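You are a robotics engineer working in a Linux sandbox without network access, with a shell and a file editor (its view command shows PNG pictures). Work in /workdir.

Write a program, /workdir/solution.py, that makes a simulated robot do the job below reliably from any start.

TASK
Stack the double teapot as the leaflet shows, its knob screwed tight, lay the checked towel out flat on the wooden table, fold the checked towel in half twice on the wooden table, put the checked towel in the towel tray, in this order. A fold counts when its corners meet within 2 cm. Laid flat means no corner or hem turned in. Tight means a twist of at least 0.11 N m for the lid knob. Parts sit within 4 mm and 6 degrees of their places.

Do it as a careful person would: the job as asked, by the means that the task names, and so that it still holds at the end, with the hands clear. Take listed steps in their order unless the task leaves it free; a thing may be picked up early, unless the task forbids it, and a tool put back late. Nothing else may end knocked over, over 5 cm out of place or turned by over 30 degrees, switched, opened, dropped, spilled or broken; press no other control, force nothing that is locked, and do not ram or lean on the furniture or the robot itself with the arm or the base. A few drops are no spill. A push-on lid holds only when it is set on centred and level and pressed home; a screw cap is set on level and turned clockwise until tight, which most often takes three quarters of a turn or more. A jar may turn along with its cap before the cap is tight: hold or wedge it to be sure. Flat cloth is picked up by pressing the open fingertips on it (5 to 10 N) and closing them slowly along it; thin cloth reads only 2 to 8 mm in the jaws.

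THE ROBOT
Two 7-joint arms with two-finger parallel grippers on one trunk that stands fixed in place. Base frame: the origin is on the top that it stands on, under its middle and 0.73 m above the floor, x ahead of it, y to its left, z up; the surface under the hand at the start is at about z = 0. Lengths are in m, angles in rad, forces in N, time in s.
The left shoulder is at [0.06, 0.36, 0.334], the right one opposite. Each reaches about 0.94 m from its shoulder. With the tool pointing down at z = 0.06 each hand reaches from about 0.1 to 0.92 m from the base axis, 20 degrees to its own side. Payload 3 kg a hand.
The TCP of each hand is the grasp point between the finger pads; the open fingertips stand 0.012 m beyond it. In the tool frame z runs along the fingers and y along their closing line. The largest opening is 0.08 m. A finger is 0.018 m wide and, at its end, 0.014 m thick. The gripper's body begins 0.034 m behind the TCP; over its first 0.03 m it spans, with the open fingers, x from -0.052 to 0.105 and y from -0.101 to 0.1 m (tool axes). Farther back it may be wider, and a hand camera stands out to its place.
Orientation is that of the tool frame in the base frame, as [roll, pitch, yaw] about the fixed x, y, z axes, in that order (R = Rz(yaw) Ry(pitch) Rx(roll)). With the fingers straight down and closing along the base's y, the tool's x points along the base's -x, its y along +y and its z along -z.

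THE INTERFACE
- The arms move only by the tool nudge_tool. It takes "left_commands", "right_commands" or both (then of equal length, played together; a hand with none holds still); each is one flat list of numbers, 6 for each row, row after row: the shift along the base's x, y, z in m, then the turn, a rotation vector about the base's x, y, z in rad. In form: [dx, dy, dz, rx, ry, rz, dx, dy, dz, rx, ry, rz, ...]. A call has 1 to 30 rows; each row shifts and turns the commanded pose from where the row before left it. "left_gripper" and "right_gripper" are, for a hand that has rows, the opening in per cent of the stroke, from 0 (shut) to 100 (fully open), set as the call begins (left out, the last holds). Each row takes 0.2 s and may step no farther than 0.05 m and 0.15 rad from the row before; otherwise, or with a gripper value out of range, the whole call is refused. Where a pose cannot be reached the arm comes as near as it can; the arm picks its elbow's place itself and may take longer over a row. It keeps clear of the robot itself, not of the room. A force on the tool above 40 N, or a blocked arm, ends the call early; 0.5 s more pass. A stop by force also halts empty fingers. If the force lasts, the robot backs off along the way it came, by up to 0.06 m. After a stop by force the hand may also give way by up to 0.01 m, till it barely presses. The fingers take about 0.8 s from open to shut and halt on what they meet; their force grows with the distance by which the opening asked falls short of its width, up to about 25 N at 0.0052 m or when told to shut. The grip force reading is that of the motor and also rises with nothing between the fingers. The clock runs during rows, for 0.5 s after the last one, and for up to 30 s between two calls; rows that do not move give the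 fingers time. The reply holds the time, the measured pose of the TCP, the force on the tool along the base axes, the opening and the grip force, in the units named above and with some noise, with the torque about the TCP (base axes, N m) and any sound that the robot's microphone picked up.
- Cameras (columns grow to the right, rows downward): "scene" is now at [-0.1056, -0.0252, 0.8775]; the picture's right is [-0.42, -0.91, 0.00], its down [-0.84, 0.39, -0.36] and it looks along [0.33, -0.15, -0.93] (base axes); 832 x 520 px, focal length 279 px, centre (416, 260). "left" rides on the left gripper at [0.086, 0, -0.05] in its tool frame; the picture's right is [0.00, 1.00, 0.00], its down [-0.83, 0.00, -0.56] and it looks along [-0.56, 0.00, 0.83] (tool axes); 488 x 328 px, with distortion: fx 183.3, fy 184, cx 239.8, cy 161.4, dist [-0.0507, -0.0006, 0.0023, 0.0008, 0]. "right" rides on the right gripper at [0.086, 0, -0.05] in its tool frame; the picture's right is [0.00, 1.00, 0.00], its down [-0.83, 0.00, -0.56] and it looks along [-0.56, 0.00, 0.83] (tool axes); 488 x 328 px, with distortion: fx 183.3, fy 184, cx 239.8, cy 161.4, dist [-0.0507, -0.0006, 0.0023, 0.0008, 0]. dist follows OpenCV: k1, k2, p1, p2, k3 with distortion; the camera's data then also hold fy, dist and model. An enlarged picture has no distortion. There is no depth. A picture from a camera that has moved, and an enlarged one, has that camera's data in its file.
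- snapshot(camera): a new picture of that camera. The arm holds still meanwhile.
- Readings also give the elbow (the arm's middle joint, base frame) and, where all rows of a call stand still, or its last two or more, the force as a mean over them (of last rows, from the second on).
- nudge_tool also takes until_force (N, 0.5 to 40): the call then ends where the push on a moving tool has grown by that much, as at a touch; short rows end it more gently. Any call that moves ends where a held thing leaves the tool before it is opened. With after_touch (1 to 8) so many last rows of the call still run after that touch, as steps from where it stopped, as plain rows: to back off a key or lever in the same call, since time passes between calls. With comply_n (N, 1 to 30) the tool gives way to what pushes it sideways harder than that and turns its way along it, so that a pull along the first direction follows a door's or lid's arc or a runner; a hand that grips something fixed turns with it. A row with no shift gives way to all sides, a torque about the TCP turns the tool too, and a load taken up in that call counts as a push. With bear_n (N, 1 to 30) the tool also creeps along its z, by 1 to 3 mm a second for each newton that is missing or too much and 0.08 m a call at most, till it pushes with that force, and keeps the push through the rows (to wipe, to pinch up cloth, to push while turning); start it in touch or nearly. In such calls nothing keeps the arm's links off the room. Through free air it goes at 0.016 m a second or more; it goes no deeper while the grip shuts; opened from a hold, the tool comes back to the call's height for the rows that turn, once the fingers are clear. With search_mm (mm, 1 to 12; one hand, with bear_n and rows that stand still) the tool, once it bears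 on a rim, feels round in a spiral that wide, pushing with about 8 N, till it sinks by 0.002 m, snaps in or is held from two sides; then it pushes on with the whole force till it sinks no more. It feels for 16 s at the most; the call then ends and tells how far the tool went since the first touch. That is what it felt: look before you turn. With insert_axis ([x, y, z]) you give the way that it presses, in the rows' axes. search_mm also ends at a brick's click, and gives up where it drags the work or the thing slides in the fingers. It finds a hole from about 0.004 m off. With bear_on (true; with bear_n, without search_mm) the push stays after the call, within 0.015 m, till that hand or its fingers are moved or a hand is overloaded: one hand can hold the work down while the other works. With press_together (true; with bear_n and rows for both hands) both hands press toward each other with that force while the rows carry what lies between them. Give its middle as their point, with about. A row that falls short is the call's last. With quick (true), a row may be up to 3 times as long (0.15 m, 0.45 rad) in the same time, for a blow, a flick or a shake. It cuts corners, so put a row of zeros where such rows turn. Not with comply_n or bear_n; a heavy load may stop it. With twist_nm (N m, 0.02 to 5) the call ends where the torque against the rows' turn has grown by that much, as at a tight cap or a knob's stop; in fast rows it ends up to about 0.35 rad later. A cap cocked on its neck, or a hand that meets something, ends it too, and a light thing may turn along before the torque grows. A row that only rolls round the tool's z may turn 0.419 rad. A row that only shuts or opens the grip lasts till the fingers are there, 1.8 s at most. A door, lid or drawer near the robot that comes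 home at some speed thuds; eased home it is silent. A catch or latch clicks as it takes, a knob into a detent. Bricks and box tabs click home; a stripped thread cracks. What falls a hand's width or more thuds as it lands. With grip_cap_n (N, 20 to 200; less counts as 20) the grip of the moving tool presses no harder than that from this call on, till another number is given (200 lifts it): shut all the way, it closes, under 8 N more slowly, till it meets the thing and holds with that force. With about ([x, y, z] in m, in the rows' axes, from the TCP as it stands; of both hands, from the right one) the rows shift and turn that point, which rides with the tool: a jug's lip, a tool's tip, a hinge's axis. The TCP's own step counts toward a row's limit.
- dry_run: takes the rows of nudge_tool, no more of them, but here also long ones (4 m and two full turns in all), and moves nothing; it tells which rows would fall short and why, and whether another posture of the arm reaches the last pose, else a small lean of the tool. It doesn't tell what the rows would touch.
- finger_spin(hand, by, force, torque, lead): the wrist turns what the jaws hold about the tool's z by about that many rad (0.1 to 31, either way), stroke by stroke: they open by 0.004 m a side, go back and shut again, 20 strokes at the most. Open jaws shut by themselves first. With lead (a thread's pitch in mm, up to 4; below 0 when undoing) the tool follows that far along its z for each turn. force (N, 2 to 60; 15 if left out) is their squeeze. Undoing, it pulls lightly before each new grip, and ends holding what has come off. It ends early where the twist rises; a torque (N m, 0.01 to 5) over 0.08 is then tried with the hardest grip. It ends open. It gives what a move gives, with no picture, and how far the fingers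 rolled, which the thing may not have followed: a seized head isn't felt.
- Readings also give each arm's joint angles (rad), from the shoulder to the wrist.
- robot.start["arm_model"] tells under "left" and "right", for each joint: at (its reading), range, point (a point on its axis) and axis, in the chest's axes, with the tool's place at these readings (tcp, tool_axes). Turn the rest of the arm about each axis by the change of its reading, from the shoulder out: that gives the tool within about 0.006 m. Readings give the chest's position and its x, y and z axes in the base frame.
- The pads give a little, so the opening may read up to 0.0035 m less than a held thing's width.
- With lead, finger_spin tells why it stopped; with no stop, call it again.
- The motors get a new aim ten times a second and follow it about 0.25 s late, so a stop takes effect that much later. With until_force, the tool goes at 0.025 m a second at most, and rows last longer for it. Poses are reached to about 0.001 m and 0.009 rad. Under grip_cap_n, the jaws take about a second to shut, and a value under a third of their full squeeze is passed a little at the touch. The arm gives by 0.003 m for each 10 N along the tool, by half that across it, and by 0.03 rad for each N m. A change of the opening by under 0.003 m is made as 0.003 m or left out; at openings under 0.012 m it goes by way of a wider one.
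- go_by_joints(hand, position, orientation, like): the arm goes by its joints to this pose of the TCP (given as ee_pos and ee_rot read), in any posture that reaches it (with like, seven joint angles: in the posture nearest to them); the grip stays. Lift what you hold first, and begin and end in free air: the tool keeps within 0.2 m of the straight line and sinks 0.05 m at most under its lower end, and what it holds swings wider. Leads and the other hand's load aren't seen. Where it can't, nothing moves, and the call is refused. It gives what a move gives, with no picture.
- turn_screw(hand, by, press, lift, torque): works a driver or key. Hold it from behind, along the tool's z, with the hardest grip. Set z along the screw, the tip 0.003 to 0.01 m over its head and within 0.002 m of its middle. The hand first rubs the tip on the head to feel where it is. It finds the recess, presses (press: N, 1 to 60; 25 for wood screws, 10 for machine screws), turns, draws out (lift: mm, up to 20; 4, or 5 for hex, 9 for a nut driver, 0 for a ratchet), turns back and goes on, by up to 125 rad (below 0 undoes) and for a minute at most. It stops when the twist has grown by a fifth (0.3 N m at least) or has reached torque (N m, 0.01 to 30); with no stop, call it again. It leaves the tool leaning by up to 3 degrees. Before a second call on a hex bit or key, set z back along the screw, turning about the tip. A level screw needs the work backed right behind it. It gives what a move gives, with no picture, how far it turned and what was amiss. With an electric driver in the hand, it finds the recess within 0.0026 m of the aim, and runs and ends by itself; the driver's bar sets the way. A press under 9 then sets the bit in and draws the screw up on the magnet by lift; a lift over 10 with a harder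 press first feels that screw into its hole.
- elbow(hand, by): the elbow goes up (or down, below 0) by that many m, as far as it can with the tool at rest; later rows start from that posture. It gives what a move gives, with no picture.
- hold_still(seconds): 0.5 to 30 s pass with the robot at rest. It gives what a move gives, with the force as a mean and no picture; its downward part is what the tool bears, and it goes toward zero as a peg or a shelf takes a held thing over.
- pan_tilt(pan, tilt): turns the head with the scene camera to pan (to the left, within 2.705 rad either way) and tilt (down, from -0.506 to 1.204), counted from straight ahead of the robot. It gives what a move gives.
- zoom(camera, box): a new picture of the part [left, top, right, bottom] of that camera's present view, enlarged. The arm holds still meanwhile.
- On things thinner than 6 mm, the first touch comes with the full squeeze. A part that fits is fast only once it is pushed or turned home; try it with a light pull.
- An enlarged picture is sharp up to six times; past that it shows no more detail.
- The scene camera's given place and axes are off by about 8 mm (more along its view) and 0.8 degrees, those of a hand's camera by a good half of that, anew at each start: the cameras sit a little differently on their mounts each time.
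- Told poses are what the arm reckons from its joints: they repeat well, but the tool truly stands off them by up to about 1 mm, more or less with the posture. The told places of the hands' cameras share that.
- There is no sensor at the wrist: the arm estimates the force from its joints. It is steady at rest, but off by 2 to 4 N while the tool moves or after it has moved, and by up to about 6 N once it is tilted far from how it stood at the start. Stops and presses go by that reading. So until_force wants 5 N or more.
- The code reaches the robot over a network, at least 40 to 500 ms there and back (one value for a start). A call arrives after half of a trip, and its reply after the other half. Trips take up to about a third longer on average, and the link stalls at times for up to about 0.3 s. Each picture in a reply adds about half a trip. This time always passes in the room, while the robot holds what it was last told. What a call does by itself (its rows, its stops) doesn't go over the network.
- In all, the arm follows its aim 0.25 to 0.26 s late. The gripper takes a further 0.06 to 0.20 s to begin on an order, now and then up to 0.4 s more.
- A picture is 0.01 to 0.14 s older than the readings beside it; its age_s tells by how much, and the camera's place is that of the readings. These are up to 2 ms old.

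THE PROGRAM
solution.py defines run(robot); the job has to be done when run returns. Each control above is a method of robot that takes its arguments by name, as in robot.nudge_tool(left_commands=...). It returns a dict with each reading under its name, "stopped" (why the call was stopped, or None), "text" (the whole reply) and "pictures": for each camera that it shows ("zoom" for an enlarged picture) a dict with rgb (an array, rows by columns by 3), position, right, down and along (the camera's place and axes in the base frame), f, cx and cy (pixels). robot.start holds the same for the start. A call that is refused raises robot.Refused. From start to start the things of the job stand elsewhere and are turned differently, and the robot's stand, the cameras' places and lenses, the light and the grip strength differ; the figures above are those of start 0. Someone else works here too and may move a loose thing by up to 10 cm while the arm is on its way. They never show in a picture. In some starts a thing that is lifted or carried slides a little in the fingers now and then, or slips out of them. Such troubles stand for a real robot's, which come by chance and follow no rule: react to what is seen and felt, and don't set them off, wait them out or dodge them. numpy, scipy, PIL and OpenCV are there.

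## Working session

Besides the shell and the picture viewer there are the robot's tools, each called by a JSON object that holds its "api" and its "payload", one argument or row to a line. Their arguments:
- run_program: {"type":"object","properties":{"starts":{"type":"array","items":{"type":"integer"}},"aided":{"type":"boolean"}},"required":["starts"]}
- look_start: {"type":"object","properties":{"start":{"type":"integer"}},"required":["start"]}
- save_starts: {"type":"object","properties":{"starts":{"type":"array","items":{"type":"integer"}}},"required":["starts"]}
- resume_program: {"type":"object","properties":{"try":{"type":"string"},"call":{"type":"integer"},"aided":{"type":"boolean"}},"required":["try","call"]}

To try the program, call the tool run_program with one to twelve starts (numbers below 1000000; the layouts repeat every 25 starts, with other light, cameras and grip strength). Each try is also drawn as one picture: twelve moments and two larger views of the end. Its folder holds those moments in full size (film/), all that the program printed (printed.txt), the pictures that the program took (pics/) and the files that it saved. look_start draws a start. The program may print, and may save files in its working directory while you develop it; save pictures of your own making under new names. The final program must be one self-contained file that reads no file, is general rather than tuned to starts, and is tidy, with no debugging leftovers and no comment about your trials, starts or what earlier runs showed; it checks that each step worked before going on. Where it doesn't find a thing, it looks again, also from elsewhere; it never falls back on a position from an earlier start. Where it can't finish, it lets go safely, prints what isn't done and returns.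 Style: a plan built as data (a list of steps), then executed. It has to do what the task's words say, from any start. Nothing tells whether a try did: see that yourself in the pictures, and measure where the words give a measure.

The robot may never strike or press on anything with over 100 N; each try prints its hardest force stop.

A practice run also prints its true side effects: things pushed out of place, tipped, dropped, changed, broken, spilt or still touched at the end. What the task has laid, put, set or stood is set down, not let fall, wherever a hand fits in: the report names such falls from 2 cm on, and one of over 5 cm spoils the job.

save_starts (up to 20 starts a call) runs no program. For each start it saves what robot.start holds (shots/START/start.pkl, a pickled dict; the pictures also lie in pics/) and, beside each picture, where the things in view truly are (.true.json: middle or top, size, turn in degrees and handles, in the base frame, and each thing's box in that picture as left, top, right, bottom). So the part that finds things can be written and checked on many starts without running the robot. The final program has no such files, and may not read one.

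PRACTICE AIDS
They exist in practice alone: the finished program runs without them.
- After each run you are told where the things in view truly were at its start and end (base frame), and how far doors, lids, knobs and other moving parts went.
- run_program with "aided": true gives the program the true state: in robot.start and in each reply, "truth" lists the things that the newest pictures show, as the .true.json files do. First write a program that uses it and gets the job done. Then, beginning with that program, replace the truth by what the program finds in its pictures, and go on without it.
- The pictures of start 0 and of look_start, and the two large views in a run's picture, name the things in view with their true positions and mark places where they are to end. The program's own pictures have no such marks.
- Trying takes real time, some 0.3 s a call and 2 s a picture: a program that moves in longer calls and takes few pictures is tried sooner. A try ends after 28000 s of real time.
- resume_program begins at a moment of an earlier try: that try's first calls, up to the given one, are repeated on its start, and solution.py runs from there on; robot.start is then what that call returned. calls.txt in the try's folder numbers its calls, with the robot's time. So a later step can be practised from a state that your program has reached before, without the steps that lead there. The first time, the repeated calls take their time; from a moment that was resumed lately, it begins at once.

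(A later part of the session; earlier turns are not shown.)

{"api": "run_program", "payload": {
  "starts": [0,2,6,8,10,17,19,22],
  "aided": true
}}

```text
start 0: the program ran to its end; ended at 277 s after 145 calls; force stops 0; side effects: none; picture: runs/043_start0/film.png
truly, at the start (base frame, m): enamel kettle middle [0.559, -0.315, 0.06], turned 45.0 degrees; enamel teapot middle [0.643, -0.446, 0.05], turned 45.0 degrees; tea strainer middle [0.757, -0.478, 0.028], turned 127.0 degrees; teapot lid middle [0.852, -0.378, 0.02], turned 0.0 degrees; knob collar middle [0.612, -0.112, 0.004], turned 166.0 degrees; lid knob middle [0.751, -0.333, 0.02], turned -158.0 degrees; checked towel middle [0.356, -0.076, 0.01], its own corners [[0.54, -0.034, 0.001], [0.321, 0.109, 0.019], [0.355, -0.083, 0.014], [0.387, -0.279, 0.002]], 59% lying open; wooden table top [0.265, -0.251, 0.0], turned 135.0 degrees; towel tray top [0.182, 0.142, 0.004], turned 123.0 degrees; teapot leaflet middle [0.471, -0.629, 0.133], turned 139.0 degrees; drying board middle [0.622, -0.339, 0.005], turned 135.0 degrees
truly, at the end (base frame, m): enamel kettle middle [0.559, -0.315, 0.06], turned 45.0 degrees; enamel teapot middle [0.643, -0.446, 0.05], turned 45.0 degrees; tea strainer middle [0.757, -0.478, 0.028], turned 127.0 degrees; teapot lid middle [0.852, -0.378, 0.02], turned 0.0 degrees; knob collar middle [0.612, -0.112, 0.004], turned 166.0 degrees; lid knob middle [0.751, -0.333, 0.02], turned -158.0 degrees; checked towel middle [0.218, 0.132, 0.019], its own corners [[0.049, 0.143, 0.033], [0.068, 0.161, 0.039], [0.255, -0.009, 0.001], [0.208, 0.04, 0.032]], 40% lying open; wooden table top [0.265, -0.251, 0.0], turned 135.0 degrees; towel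 tray top [0.182, 0.142, 0.004], turned 123.0 degrees; towel tray middle [0.182, 0.142, 0.015], turned 123.0 degrees

start 2: the program ran to its end; ended at 35 s after 22 calls; force stops 0; side effects: none; picture: runs/043_start2/film.png
truly, at the start (base frame, m): enamel kettle middle [0.396, -0.524, 0.06], turned 0.0 degrees; enamel teapot middle [0.364, -0.676, 0.05], turned 0.0 degrees; tea strainer middle [0.519, -0.755, 0.032], turned 6.0 degrees; teapot lid middle [0.598, -0.668, 0.026], turned 81.0 degrees; knob collar middle [0.569, -0.51, 0.014], turned -161.0 degrees; lid knob middle [0.58, -0.424, 0.01], turned 43.0 degrees; checked towel middle [0.437, -0.214, 0.01], its own corners [[0.56, -0.356, 0.001], [0.588, -0.083, 0.001], [0.429, -0.217, 0.013], [0.272, -0.336, 0.002]], 59% lying open; wooden table top [0.21, -0.265, 0.0], turned 90.0 degrees; towel tray top [0.352, 0.113, 0.004], turned 65.0 degrees; teapot leaflet middle [0.09, -0.705, 0.133], turned 93.0 degrees; towel tray middle [0.352, 0.113, 0.015], turned 65.0 degrees
truly, at the end (base frame, m): enamel kettle middle [0.396, -0.524, 0.06], turned 0.0 degrees; enamel teapot middle [0.364, -0.676, 0.05], turned 0.0 degrees; tea strainer middle [0.519, -0.755, 0.032], turned 6.0 degrees; teapot lid middle [0.598, -0.668, 0.026], turned 81.0 degrees; knob collar middle [0.569, -0.51, 0.014], turned -161.0 degrees; lid knob middle [0.58, -0.424, 0.01], turned 43.0 degrees; checked towel middle [0.437, -0.214, 0.01], its own corners [[0.56, -0.356, 0.001], [0.588, -0.083, 0.001], [0.429, -0.217, 0.013], [0.272, -0.336, 0.002]], 59% lying open; wooden table top [0.21, -0.265, 0.0], turned 90.0 degrees; towel tray top [0.352, 0.113, 0.004], turned 65.0 degrees; drying board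 middle [0.425, -0.586, 0.005], turned 90.0 degrees; teapot leaflet middle [0.09, -0.705, 0.133], turned 93.0 degrees

start 6: the program ran to its end; ended at 165 s after 72 calls; force stops 2, the hardest at 40 N; side effects: check towel is still touched; picture: runs/043_start6/film.png
truly, at the start (base frame, m): enamel kettle middle [0.559, -0.315, 0.06], turned 45.0 degrees; enamel teapot middle [0.746, -0.462, 0.045], turned 141.0 degrees; tea strainer middle [0.779, -0.324, 0.038], turned -160.0 degrees; teapot lid middle [0.716, -0.271, 0.03], turned 135.0 degrees; knob collar middle [0.638, -0.092, 0.004], turned 46.0 degrees; lid knob middle [0.743, -0.208, 0.01], turned -8.0 degrees; checked towel middle [0.325, -0.135, 0.01], its own corners [[0.512, -0.127, 0.001], [0.317, 0.065, 0.001], [0.323, -0.143, 0.013], [0.317, -0.34, 0.002]], 60% lying open; wooden table top [0.265, -0.251, 0.0], turned 135.0 degrees; towel tray top [0.171, 0.154, 0.004], turned 120.0 degrees; teapot leaflet middle [0.456, -0.608, 0.133], turned 137.0 degrees; drying board middle [0.622, -0.339, 0.005], turned 135.0 degrees
truly, at the end (base frame, m): enamel kettle middle [0.559, -0.315, 0.06], turned 45.0 degrees; enamel teapot middle [0.746, -0.462, 0.045], turned 141.0 degrees; tea strainer middle [0.779, -0.324, 0.038], turned -160.0 degrees; teapot lid middle [0.716, -0.271, 0.03], turned 135.0 degrees; knob collar middle [0.638, -0.092, 0.004], turned 46.0 degrees; lid knob middle [0.743, -0.208, 0.01], turned -8.0 degrees; checked towel middle [0.442, -0.031, 0.014], its own corners [[0.274, 0.004, 0.009], [0.302, 0.032, 0.003], [0.475, -0.176, 0.008], [0.486, -0.18, 0.007]], 43% lying open; towel tray top [0.171, 0.154, 0.004], turned 120.0 degrees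; towel tray middle [0.171, 0.154, 0.015], turned 120.0 degrees; drying board middle [0.622, -0.339, 0.005], turned 135.0 degrees

start 8: the program ran to its end; ended at 108 s after 54 calls; force stops 0; side effects: none; picture: runs/043_start8/film.png
truly, at the start (base frame, m): enamel kettle middle [0.559, -0.315, 0.06], turned 45.0 degrees; enamel teapot middle [0.643, -0.446, 0.05], turned 45.0 degrees; tea strainer middle [0.796, -0.44, 0.028], turned -114.0 degrees; teapot lid middle [0.777, -0.231, 0.021], turned -125.0 degrees; knob collar middle [0.536, -0.085, 0.005], turned 112.0 degrees; lid knob middle [0.751, -0.489, 0.01], turned 125.0 degrees; checked towel middle [0.393, -0.059, 0.01], its own corners [[0.577, -0.021, 0.001], [0.353, 0.137, 0.001], [0.391, -0.066, 0.012], [0.418, -0.262, 0.002]], 59% lying open; wooden table top [0.265, -0.251, 0.0], turned 135.0 degrees; towel tray top [0.192, 0.142, 0.004], turned 139.0 degrees; teapot leaflet middle [0.46, -0.613, 0.133], turned 139.0 degrees; drying board middle [0.622, -0.339, 0.005], turned 135.0 degrees
truly, at the end (base frame, m): enamel kettle middle [0.559, -0.315, 0.06], turned 45.0 degrees; enamel teapot middle [0.643, -0.446, 0.05], turned 45.0 degrees; tea strainer middle [0.796, -0.44, 0.028], turned -114.0 degrees; teapot lid middle [0.777, -0.231, 0.021], turned -125.0 degrees; knob collar middle [0.536, -0.085, 0.005], turned 112.0 degrees; lid knob middle [0.751, -0.489, 0.01], turned 125.0 degrees; checked towel middle [0.392, -0.058, 0.01], its own corners [[0.577, -0.022, 0.001], [0.353, 0.137, 0.001], [0.392, -0.066, 0.012], [0.4, -0.251, 0.002]], 57% lying open; wooden table top [0.265, -0.251, 0.0], turned 135.0 degrees; towel tray top [0.192, 0.142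, 0.004], turned 139.0 degrees; drying board middle [0.622, -0.339, 0.005], turned 135.0 degrees; teapot leaflet middle [0.46, -0.613, 0.133], turned 139.0 degrees; towel tray middle [0.192, 0.142, 0.015], turned 139.0 degrees

start 10: the program ran to its end; ended at 113 s after 54 calls; force stops 0; side effects: none; picture: runs/043_start10/film.png
truly, at the start (base frame, m): enamel kettle middle [0.372, -0.518, 0.06], turned 0.0 degrees; enamel teapot middle [0.339, -0.67, 0.05], turned 0.0 degrees; tea strainer middle [0.419, -0.772, 0.028], turned -91.0 degrees; teapot lid middle [0.502, -0.679, 0.03], turned 175.0 degrees; knob collar middle [0.549, -0.342, 0.004], turned -88.0 degrees; lid knob middle [0.525, -0.57, 0.02], turned -174.0 degrees; checked towel middle [0.348, -0.244, 0.01], its own corners [[0.512, -0.336, 0.001], [0.447, -0.069, 0.001], [0.344, -0.247, 0.013], [0.234, -0.414, 0.002]], 60% lying open; wooden table top [0.21, -0.265, 0.0], turned 90.0 degrees; towel tray top [0.362, 0.058, 0.004], turned 86.0 degrees; teapot leaflet middle [0.109, -0.71, 0.133], turned 86.0 degrees; towel tray middle [0.362, 0.058, 0.015], turned 86.0 degrees; drying board middle [0.4, -0.58, 0.005], turned 90.0 degrees
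truly, at the end (base frame, m): enamel kettle middle [0.372, -0.518, 0.06], turned 0.0 degrees; enamel teapot middle [0.339, -0.67, 0.05], turned 0.0 degrees; tea strainer middle [0.419, -0.772, 0.028], turned -91.0 degrees; teapot lid middle [0.502, -0.679, 0.03], turned 175.0 degrees; knob collar middle [0.549, -0.342, 0.004], turned -88.0 degrees; lid knob middle [0.525, -0.57, 0.02], turned -174.0 degrees; checked towel middle [0.348, -0.236, 0.009], its own corners [[0.505, -0.335, 0.001], [0.447, -0.069, 0.001], [0.345, -0.245, 0.014], [0.22, -0.379, 0.002]], 55% lying open; wooden table top [0.21, -0.265, 0.0], turned 90.0 degrees; towel tray top [0.362, 0.058, 0.004], turned 86.0 degrees; drying board middle [0.4, -0.58, 0.005], turned 90.0 degrees; towel tray middle [0.362, 0.058, 0.015], turned 86.0 degrees; teapot leaflet middle [0.109, -0.71, 0.133], turned 86.0 degrees

start 17: the program ran to its end; ended at 207 s after 105 calls; force stops 0; side effects: none; picture: runs/043_start17/film.png
truly, at the start (base frame, m): enamel kettle middle [0.559, -0.315, 0.06], turned 45.0 degrees; enamel teapot middle [0.643, -0.446, 0.05], turned 45.0 degrees; tea strainer middle [0.81, -0.436, 0.028], turned 46.0 degrees; teapot lid middle [0.711, -0.206, 0.03], turned -113.0 degrees; knob collar middle [0.843, -0.371, 0.004], turned -67.0 degrees; lid knob middle [0.615, -0.077, 0.01], turned 43.0 degrees; checked towel middle [0.365, -0.117, 0.01], its own corners [[0.553, -0.107, 0.001], [0.354, 0.083, 0.001], [0.363, -0.124, 0.013], [0.361, -0.322, 0.002]], 59% lying open; wooden table top [0.265, -0.251, 0.0], turned 135.0 degrees; towel tray top [0.168, 0.143, 0.004], turned 126.0 degrees; teapot leaflet middle [0.456, -0.652, 0.133], turned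 125.0 degrees; drying board middle [0.622, -0.339, 0.005], turned 135.0 degrees
truly, at the end (base frame, m): enamel kettle middle [0.559, -0.315, 0.06], turned 45.0 degrees; enamel teapot middle [0.643, -0.446, 0.05], turned 45.0 degrees; tea strainer middle [0.81, -0.436, 0.028], turned 46.0 degrees; teapot lid middle [0.711, -0.206, 0.03], turned -113.0 degrees; knob collar middle [0.843, -0.371, 0.004], turned -67.0 degrees; lid knob middle [0.615, -0.077, 0.01], turned 41.0 degrees; checked towel middle [0.166, 0.124, 0.018], its own corners [[0.099, 0.175, 0.034], [0.056, 0.089, 0.006], [0.132, 0.005, 0.029], [0.119, 0.114, 0.006]], 24% lying open; wooden table top [0.265, -0.251, 0.0], turned 135.0 degrees; towel tray top [0.168, 0.143, 0.004], turned 126.0 degrees; towel tray middle [0.168, 0.143, 0.015], turned 126.0 degrees

start 19: the program ran to its end; ended at 196 s after 98 calls; force stops 2, the hardest at 40 N; side effects: check towel is still touched; picture: runs/043_start19/film.png
truly, at the start (base frame, m): enamel kettle middle [0.598, -0.35, 0.06], turned 46.0 degrees; enamel teapot middle [0.751, -0.515, 0.047], turned -179.0 degrees; tea strainer middle [0.875, -0.355, 0.038], turned -76.0 degrees; teapot lid middle [0.755, -0.302, 0.03], turned 136.0 degrees; knob collar middle [0.527, -0.145, 0.004], turned 67.0 degrees; lid knob middle [0.586, -0.122, 0.01], turned 48.0 degrees; checked towel middle [0.331, -0.089, 0.01], its own corners [[0.519, -0.092, 0.001], [0.334, 0.111, 0.001], [0.328, -0.097, 0.013], [0.313, -0.294, 0.002]], 59% lying open; wooden table top [0.265, -0.251, 0.0], turned 135.0 degrees; towel tray top [0.151, 0.179, 0.004], turned 141.0 degrees; drying board middle [0.663, -0.372, 0.005], turned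 136.0 degrees; teapot leaflet middle [0.48, -0.653, 0.133], turned 128.0 degrees
truly, at the end (base frame, m): enamel kettle middle [0.598, -0.35, 0.06], turned 46.0 degrees; enamel teapot middle [0.751, -0.515, 0.047], turned -179.0 degrees; tea strainer middle [0.875, -0.355, 0.038], turned -76.0 degrees; teapot lid middle [0.755, -0.302, 0.03], turned 136.0 degrees; knob collar middle [0.527, -0.145, 0.004], turned 67.0 degrees; lid knob middle [0.613, -0.116, 0.01], turned 32.0 degrees; checked towel middle [0.23, 0.196, 0.026], its own corners [[0.1, 0.165, 0.073], [0.086, 0.191, 0.086], [0.298, 0.071, 0.004], [0.254, 0.106, 0.004]], 41% lying open; towel tray top [0.151, 0.179, 0.004], turned 141.0 degrees; towel tray middle [0.151, 0.179, 0.015], turned 141.0 degrees

start 22: the program ran to its end; ended at 171 s after 82 calls; force stops 2, the hardest at 40 N; side effects: none; picture: runs/043_start22/film.png
truly, at the start (base frame, m): enamel kettle middle [0.57, -0.386, 0.06], turned 46.0 degrees; enamel teapot middle [0.658, -0.515, 0.05], turned 46.0 degrees; tea strainer middle [0.864, -0.374, 0.028], turned 30.0 degrees; teapot lid middle [0.727, -0.338, 0.03], turned 136.0 degrees; knob collar middle [0.816, -0.602, 0.004], turned 1.0 degrees; lid knob middle [0.605, -0.183, 0.01], turned 104.0 degrees; checked towel middle [0.352, -0.211, 0.01], its own corners [[0.537, -0.18, 0.001], [0.318, -0.013, 0.001], [0.351, -0.219, 0.013], [0.37, -0.415, 0.002]], 60% lying open; wooden table top [0.265, -0.322, 0.0], turned 135.0 degrees; towel tray top [0.175, 0.12, 0.004], turned 137.0 degrees; teapot leaflet middle [0.481, -0.71, 0.133], turned 143.0 degrees
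truly, at the end (base frame, m): enamel kettle middle [0.57, -0.386, 0.06], turned 46.0 degrees; enamel teapot middle [0.658, -0.515, 0.05], turned 46.0 degrees; tea strainer middle [0.864, -0.374, 0.028], turned 30.0 degrees; teapot lid middle [0.727, -0.338, 0.03], turned 136.0 degrees; knob collar middle [0.816, -0.602, 0.004], turned 1.0 degrees; lid knob middle [0.605, -0.183, 0.01], turned 104.0 degrees; checked towel middle [0.369, -0.163, 0.001], its own corners [[0.387, 0.07, 0.011], [0.129, -0.19, 0.01], [0.329, -0.402, 0.001], [0.602, -0.119, 0.002]], 98% lying open; wooden table top [0.265, -0.322, 0.0], turned 135.0 degrees; towel tray top [0.175, 0.12, 0.004], turned 137.0 degrees
```

```bash
cd /workdir; ./lg 043 170
```

```text
-- 043_start0
0 lift 0.04
48   pinch l 3.0 r 3.0
71   see 0.1097 [291 392 288 368] mis 18 c38 open 0.97 top 0.019 z [8 1]
71 TROUBLE lay the towel does not lie flat c38
73   see 0.1098 [291 390 289 366] mis 17 c41 open 0.97 top 0.019 z [8 1]
90   pinch l 2.8 r 2.4
113   see 0.1101 [284 392 305 365] mis 22 c59 open 0.97 top 0.024 z [12  1]
113 TROUBLE lay the towel does not lie flat c59
115   see 0.1102 [283 392 302 363] mis 22 c62 open 0.97 top 0.024 z [12  1]
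131   pinch l 2.4 r 2.6
154   see 0.1134 [294 389 299 384] mis 17 c80 open 1.0 top 0.013 z [1 1]
175   pinch l 2.8 r 2.8
194   see 0.0604 [289 201 307 213] mis 11 c98 F1 [9,-32,9] [9,8,-1] hem [5,-10,-8]
210   pinch l 4.2
241   see 0.0327 [166 195 154 217] mis 8 c123 F2 58 [[-2,-1,9],[-5,29,7],[50,9,3],[6,26,1]]
254   scoop A dz 0.2 gap 2.8
258   hang 290 [[-1,1,3],[-9,6,3],[57,-73,-268],[32,-84,-268]]
276   in tray [[86.0, 119.0], [-167.0, 21.0], [-114.0, -163.0], [99.0, -82.0]]
-- 043_start10
0 lift 0.04
41   slide [-28,-12,0]
56   slide [-42,-3,0]
68    call 36  ['left hand  arm can: row 21 (row 21: the arm would meet the other arm; short by 0.035 m and 0.14 rad)'] [0.2487, -0.3572, 0.0616]
68 TROUBLE lay the left arm falls short c36
92    call 45  ['left hand  arm can: row 21 (row 21: the arm would meet the other arm; short by 0.01 m and 0.035 rad)'] [0.2486, -0.3604, 0.0617]
92 TROUBLE lay the left arm falls short c45
94    call 47  ['right handthe arm can: row 1 (row 1: the arm would meet the other arm; short by 0.005 m and 0.0 rad)'] [0.2496, -0.3605, 0.0635]
94 TROUBLE back off the right arm falls short c47
111    call 52  ['left hand  arm can: row 21 (row 21: the arm would meet the other arm; short by 0.016 m and 0.07 rad)'] [0.2483, -0.3589, 0.0619]
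111 TROUBLE lay the left arm falls short c52
113    call 54  ['right handthe arm can: row 1 (row 1: the arm would meet the other arm; short by 0.003 m and 0.0 rad)'] [0.2498, -0.359, 0.0643]
113 TROUBLE back off the right arm falls short c54
-- 043_start17
0 lift 0.06
49   pinch l 2.6 r 2.6
74   see 0.1142 [288 408 308 391] mis 17 c38 open 1.0 top 0.011 z [1 6]
96   pinch l 2.9 r 2.9
115   see 0.0605 [302 214 308 199] mis 10 c56 F1 [-11,0,-2] [-9,8,0] hem [3,-2,-3]
136   pinch l 4.3
166   see 0.0325 [203 203 133 148] mis 31 c83 F2 119 [[-3,1,4],[59,-60,1],[73,-62,1],[77,58,1]]
166 TROUBLE fold2 the second fold is not neat c83
181   scoop D dz 0.3 gap 4.8
185   hang 93 [[-24,-6,-237],[12,-43,-218],[56,-51,-218],[27,18,-204]]
206   in tray [[19.0, 120.0], [-100.0, 107.0], [-34.0, -96.0], [75.0, -51.0]]
-- 043_start19
0 lift 0.04
46    call 27 in row 1 (right hand): the force on the tool passed its limit at 40 N (t [] [0.3133, -0.2674, 0.0146]
49    call 29 in row 1 (right hand): the force on the tool passed its limit at 40 N (t [] [0.3138, -0.2667, 0.0147]
52   pinch l 2.9 r 2.6
76   see 0.1143 [294 386 296 391] mis 19 c40 open 0.98 top 0.021 z [1 1]
98   pinch l 2.9 r 2.7
118   see 0.0611 [291 199 301 215] mis 19 c58 F1 [12,-36,4] [14,10,0] hem [7,-8,-5]
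135   pinch l 4.1
164   see 0.0348 [164 198 151 214] mis 32 c83 F2 79 [[-5,0,7],[-19,32,3],[55,6,1],[37,9,1]]
164 TROUBLE fold2 the second fold is not neat c83
178   scoop A dz 0.4 gap 3.0
183   hang 291 [[1,1,-8],[-26,11,8],[41,-90,-249],[26,-89,-261]]
196    call 98  ["right handrm can: row 26 (row 26: the arm would meet the robot's body; short by 0.012 m and 0.0 rad)"] [0.0996, 0.1655, 0.0801]
196 TROUBLE tray the right arm falls short c98
-- 043_start2
0 lift 0.06
30 TROUBLE lay no clear way for the right arm c18
34 TROUBLE lay no clear way for the right arm c21
35 TROUBLE lay no clear way for the right arm c22
-- 043_start22
0 lift 0.06
48    call 27 in row 1 (right hand): the force on the tool passed its limit at 40 N (t [] [0.3702, -0.392, 0.0142]
53    call 29 in row 1 (right hand): the force on the tool passed its limit at 40 N (t [] [0.3706, -0.3919, 0.0147]
55   pinch l 2.7 r 3.0
80   see 0.1071 [242 389 291 379] mis 14 c40 open 0.94 top 0.019 z [10  1]
80 TROUBLE lay the towel does not lie flat c40
81   see 0.1071 [243 391 290 377] mis 15 c43 open 0.94 top 0.019 z [10  1]
102   pinch l 2.7 r 3.0
127   see 0.1129 [291 391 296 373] mis 14 c61 open 0.98 top 0.022 z [10  1]
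127 TROUBLE lay the towel does not lie flat c61
129   see 0.1126 [291 391 296 374] mis 14 c64 open 0.98 top 0.022 z [10  1]
146   pinch l 2.7 r 2.4
171   see 0.1127 [292 392 294 373] mis 14 c82 open 0.98 top 0.022 z [11  2]
171 TROUBLE lay the towel does not lie flat c82
-- 043_start6
0 lift 0.04
53    call 27 in row 1 (right hand): the force on the tool passed its limit at 40 N (t [] [0.314, -0.3151, 0.0147]
55    call 29 in row 1 (right hand): the force on the tool passed its limit at 40 N (t [] [0.3148, -0.3141, 0.0144]
58   pinch l 2.6 r 2.6
85   see 0.1129 [290 389 301 386] mis 15 c40 open 0.98 top 0.011 z [1 1]
109   pinch l 2.6 r 2.6
131   see 0.0603 [288 204 306 215] mis 11 c58 F1 [9,-36,5] [10,8,-1] hem [6,-12,-6]
154   pinch l 3.7
165 TROUBLE fold2 the towel is not between the fingers c72
-- 043_start8
0 lift 0.06
45   slide [-31,-2,0]
58 TROUBLE lay the towel is no longer where it was c30
80 TROUBLE lay the towel is no longer where it was c40
101 TROUBLE lay the towel is no longer where it was c50
```

```bash
cd /workdir && wc -l src/*.py dev/*.py && cat src/k_outline.py src/l_cloth.py
```

```text
    99 src/a_geom.py
   142 src/b_arm.py
   155 src/c_view.py
    90 src/d_shapes.py
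   177 src/e_fit.py
    56 src/f_table.py
    85 src/g_scene.py
   162 src/h_survey.py
   179 src/i_grasp.py
   154 src/j_teapot.py
   108 src/k_outline.py
   121 src/l_cloth.py
   146 src/m_towel.py
    56 src/z_plan.py
   111 dev/base.py
    21 dev/data.py
    16 dev/draw.py
     5 dev/lib.py
    19 dev/maps.py
    53 dev/mock.py
    11 dev/mont.py
    13 dev/t1.py
    38 dev/t_cal.py
    13 dev/t_close.py
    29 dev/t_col.py
    11 dev/t_flat.py
    24 dev/t_glob.py
    15 dev/t_hem.py
    10 dev/t_hue.py
    15 dev/t_lay.py
    27 dev/t_prof.py
    31 dev/t_prof2.py
    18 dev/t_side.py
    20 dev/t_table.py
    21 dev/t_tw.py
    14 dev/truth.py
    31 dev/vis.py
    54 dev/x_dbg.py
     8 dev/x_e.py
    40 dev/x_gather.py
    38 dev/x_p.py
    14 dev/x_reach.py
    41 dev/x_s.py
    26 dev/x_screw.py
    18 dev/x_stack.py
    36 dev/x_t.py
    19 dev/x_tq.py
    93 dev/x_tw.py
    36 dev/x_z.py
  2719 total
# ---------------------------------------------------------------- seeing the towel

LONG, SHORT = 0.392, 0.292
STEP = 0.002


class Outline:
    """The towel's border, anticlockwise in even steps, as far as a view shows it."""

    def __init__(self, view, middle, reach, cell=0.0015, height=0.003):
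        axis = np.arange(-reach, reach, cell)
        points = at_height(middle, height) + np.stack(np.meshgrid(axis, axis, [0.0]), -1)[:, :, 0]
        checks = grown(view.paint("check", points), -0.002 / cell)
        mask = view.paint("cloth", points) & grown(checks, 0.03 / cell)
        for cells in (-1, 3, -2):
            mask = grown(mask, cells * round(0.0015 / cell))
        mask = largest(mask)
        if mask.sum() * cell ** 2 < 0.001:
            raise Trouble("the towel is not in view")
        border = max(cv2.findContours(mask.astype(np.uint8), cv2.RETR_EXTERNAL, cv2.CHAIN_APPROX_NONE)[0], key=len)[::-1, 0]
        line = gaussian_filter1d(points[border[:, 1], border[:, 0]] * [1, 1, 0], 0.002 / cell, axis=0, mode="wrap")
        run = np.r_[0, np.cumsum(norm(np.diff(line, axis=0)))]
        picks = np.searchsorted(run, np.arange(0, run[-1], STEP))
        clear = grown(np.pad(view.sees(points)[1:-1, 1:-1], 1), -0.005 / cell)
        self.points, self.seen = line[picks], clear[border[picks, 1], border[picks, 0]]
        self.area, self.middle = cv2.contourArea(border) * cell ** 2, points[mask].mean(0) * [1, 1, 0]

    def between(self, first, last):
        return np.roll(self.points, -first, 0)[:(last - first) % len(self.points)]

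    def tip(self, index):
        """The corner near a point of the border: where the lines of its two legs cross."""
        legs = [self.points[(index + side * np.arange(4, 20)) % len(self.points)] for side in (1, -1)]
        (a, u), (b, v) = [(leg.mean(0), unit(leg[8:].mean(0) - leg[:8].mean(0))) for leg in legs]
        crossing = np.cross(u, v)[2]
        return a + u * np.cross(b - a, v)[2] / crossing if crossing > 0.5 else self.points[index]

    def farthest(self, direction):
        return int(np.where(self.seen, self.points @ direction, -np.inf).argmax())

    def corners(self):
        """Where the border turns sharply outward."""
        ahead, behind = (unit(np.roll(self.points, -side * 18, 0) - self.points) for side in (1, -1))
        angles = np.arctan2(np.cross(ahead, behind)[:, 2], (ahead * behind).sum(1)) % (2 * np.pi)
        return np.flatnonzero((angles == minimum_filter1d(angles, 36, mode="wrap")) & (angles < rad(118)) & self.seen)

    def corner_near(self, point):
        tips = [self.tip(index) for index in self.corners()]
        if not tips or norm(tips - point).min() > 0.04:
            raise Trouble("a corner of the towel is not where it should be")
        return tips[norm(tips - point).argmin()]

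    def hems(self):
        """The short sides that lie stretched out, smoothest first, each as its two corners in clockwise order."""
        found = []
        for first, last in itertools.permutations(self.corners(), 2):
            ends, points = np.array([self.tip(last), self.tip(first)]), self.between(first, last)
            roughness = np.cross(unit(ends[1] - ends[0]), points - ends[0])[:, 2].std()
            if abs(norm(ends[1] - ends[0]) - SHORT) < 0.025 and roughness < 0.006:
                found.append((roughness + 0.2 * abs(norm(ends[1] - ends[0]) - SHORT), ends))
        return [ends for _, ends in sorted(found, key=lambda hem: hem[0])]

    def quadrangle(self, along):
        """The four corners, anticlockwise from the one that lies back along the direction and to its right."""
        angle = rad(cv2.minAreaRect(self.points[:, :2].astype(np.float32))[2])
        angle = bearing(along) + wrap(4 * (angle - bearing(along))) / 4
        return np.array([self.tip(self.farthest(heading(angle + rad(45 + 90 * i)))) for i in (2, 3, 0, 1)])

    def misfit(self, corners):
        """How far the border is from the figure with these corners, and the corners from the border."""
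        sides = np.min([segment_distance(self.points, a, b) for a, b in zip(corners, np.roll(corners, 1, 0))], axis=0)
        return max(sides.max(), cKDTree(self.points).query(corners)[0].max())

    def still_lies(self, arm, point):
        """Whether the arm's camera shows cloth and bare table round the point where the outline has them."""
        spots = at_height(point, 0.003) + sheet([-0.07, -0.07, 0], [0.14, 0, 0], [0, 0.14, 0], 0.005)
        view, border = look(arm, spots), self.points[:, :2].astype(np.float32)
        spots = spots[view.sees(spots)]
        depths = np.array([cv2.pointPolygonTest(border, spot[:2].tolist(), True) for spot in spots])
        bare = view.paint("wood", spots)
        return (bare & (depths > 0.008)).sum() + (view.paint("check", spots) & (depths < -0.022)).sum() < 10


def sides_of(corners):
    """The lengths of a quadrangle's sides, from its first corner on."""
    return norm(np.roll(corners, -1, 0) - corners)


def see_towel(scene, reach=0.25):
    """The towel's whole outline from above; also looks for it where it is not expected."""
    table = scene.table
    scene.travel(scene.left, PARKED, gap=STROKE)
    places = [scene.towel + a * table.along + b * table.out for a, b in ((0, 0), (-0.2, 0), (0.1, -0.15))]
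    for height in (0.24 + reach / 2, 0.46, 0.46, 0.46):
        scene.travel(scene.right, overhead(scene, scene.towel, height), gap=STROKE)
        view = look_at_patch(scene, scene.towel, reach, reach)
        try:
            outline = Outline(view, scene.towel, 1.4 * reach)
        except Trouble:
            places.append(places.pop(0))
            scene.towel, reach = places[0], 0.35
            continue
        scene.towel, reach = outline.middle, max(reach, 0.3)
        if outline.seen.all():
            return outline
    raise Trouble("the towel is not wholly in view")


# ---------------------------------------------------------------- handling cloth

TIPS, PINCH = 0.012, 0.05
CLOTH_GAP = 0.0012


def level(v):
    return unit(at_height(v, 0))


def leaning(direction, angle):
    return np.sin(angle) * direction - np.cos(angle) * UP


def grip_at(point, camera, lean=0.0):
    """The hand with its fingertips on a point of the table, its camera on the given side and its fingers leaning that way."""
    pointing = leaning(camera, lean)
    return Pose(at_height(point, 0.002) - TIPS * pointing, tool_rot(bearing(camera), pointing))


def workable(scene, arm, grip, points):
    poses = [grip, within_reach(arm, shifted(grip, UP * 0.05))]
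    return arm.reaches(grip) and all(scene.room(arm, pose, PINCH, points) > 0.008 for pose in poses)


def persist(action, *arguments, **options):
    """Repeats a move that a jolt of force on the cloth has cut short."""
    for _ in range(2):
        try:
            return action(*arguments, **options)
        except Trouble:
            continue
    return action(*arguments, **options)


def approach(scene, grips, gap=PINCH):
    """Brings the hands over their grips, and checks that the towel still lies there as it was seen."""
    for arm in sorted(grips, key=lambda arm: arm is scene.left):
        scene.travel(arm, within_reach(arm, shifted(grips[arm], UP * 0.05)), gap=gap)
    if not scene.outline.still_lies(scene.right, grips[scene.right].p):
        raise Trouble("the towel is no longer where it was")
    scene.rig.follow({arm: [shifted(grip, UP * 0.025)] for arm, grip in grips.items()})


def press_on(arm, grip, layers=1):
    """Lowers the fingertips till they bear on the cloth."""
    def lower(force):
        drop = arm.pose.p[2] - grip.p[2] + 0.007
        arm.nudge(-UP * drop, int(drop / 0.003) + 1, until_force=force)

    for force in (5, 6, 7):
        persist(lower, force)
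        if arm.pose.p[2] < grip.p[2] + 0.002 + 0.002 * layers:
            return
    raise Trouble("the fingers met something above the towel")


def pinch(scene, grips, layers=1):
    """Presses the open fingertips on the cloth, closes them all at once and checks that each hand has some."""
    for arm, grip in grips.items():
        press_on(arm, grip, layers)
    persist(scene.rig.play, {arm: [np.r_[-UP * 0.001, 0, 0, 0]] for arm in grips})
    persist(scene.rig.play, {arm: [np.zeros(6)] for arm in grips}, gap=0)
    scene.rig.play({arm: [np.r_[UP * 0.006, 0, 0, 0]] * 2 for arm in grips})
    check_held(grips)


def check_held(arms):
    if any(arm.gap < CLOTH_GAP for arm in arms):
        raise Trouble("the towel is not between the fingers")


def let_lie(scene, arms, gap, by=0 * UP):
    """Opens the fingers and lifts them off the cloth."""
    scene.rig.play({arm: [np.r_[by / 2, 0, 0, 0]] * 2 + [np.zeros(6)] for arm in arms}, gap=gap)
    scene.rig.follow({arm: [within_reach(arm, shifted(arm.pose, UP * 0.07))] for arm in arms}, speed=0.1)


def slide(scene, grip, goal):
    """Slides the cloth over the table under the right hand's fingertips."""
    arm = scene.right
    scene.travel(arm, shifted(grip, UP * 0.03), gap=PINCH)
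    press_on(arm, grip, 2)
    persist(arm.go, Pose(at_height(goal.p, arm.pose.p[2] - 0.0005), goal.R), speed=0.04)
    arm.go(within_reach(arm, shifted(arm.pose, UP * 0.05)), speed=0.1)


class Hold:
    """The hands that hold the towel, moved as one; way is the level direction in which they will lay it down."""

    def __init__(self, scene, arms, way=None, slack=0.0):
        self.rig, self.middle = scene.rig, np.mean([arm.pose.p for arm in arms], axis=0)
        self.way = np.cross(UP, level(arms[1].pose.p - arms[0].pose.p)) if way is None else way
        frame = inverse(self.frame(self.middle, self.way, 0))
        self.hands = {arm: compose(frame, shifted(arm.pose, slack / 2 * unit(self.middle - arm.pose.p))) for arm in arms}

    @staticmethod
    def frame(middle, way, lean):
        return Pose(middle, turned(bearing(way)) @ turn([0, rad(lean), 0]))

    def poses(self, middle, way, lean=0):
        """The hands' poses; with a lean, in degrees, their fingers trail behind."""
        return {arm: compose(self.frame(middle, way, lean), own) for arm, own in self.hands.items()}

    def reaches(self, *stop):
        return all(arm.reaches(pose) for arm, pose in self.poses(*stop).items())

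    def move(self, *stops, speed=0.12):
        poses = [self.poses(*stop) for stop in stops]
        self.rig.follow({arm: [each[arm] for each in poses] for arm in self.hands}, speed=speed)
        check_held(self.hands)

    def drape(self, end, way, length, leans=(0, 0), drag=0.015, speed=0.08):
        """Lets the hanging cloth touch down with its lower end and lays it out behind the hands."""
        top = at_height(end - (length + drag) * way, length + 0.02)
        lean = next((lean for lean in range(leans[0], 70, 10) if self.reaches(top, way, lean)), leans[0])
        self.move((top, way, lean))
        self.move((end - (drag + 0.02) * way + UP * 0.015, way, leans[1]), speed=speed)
        self.move((end, way, leans[1]), speed=0.05)
```

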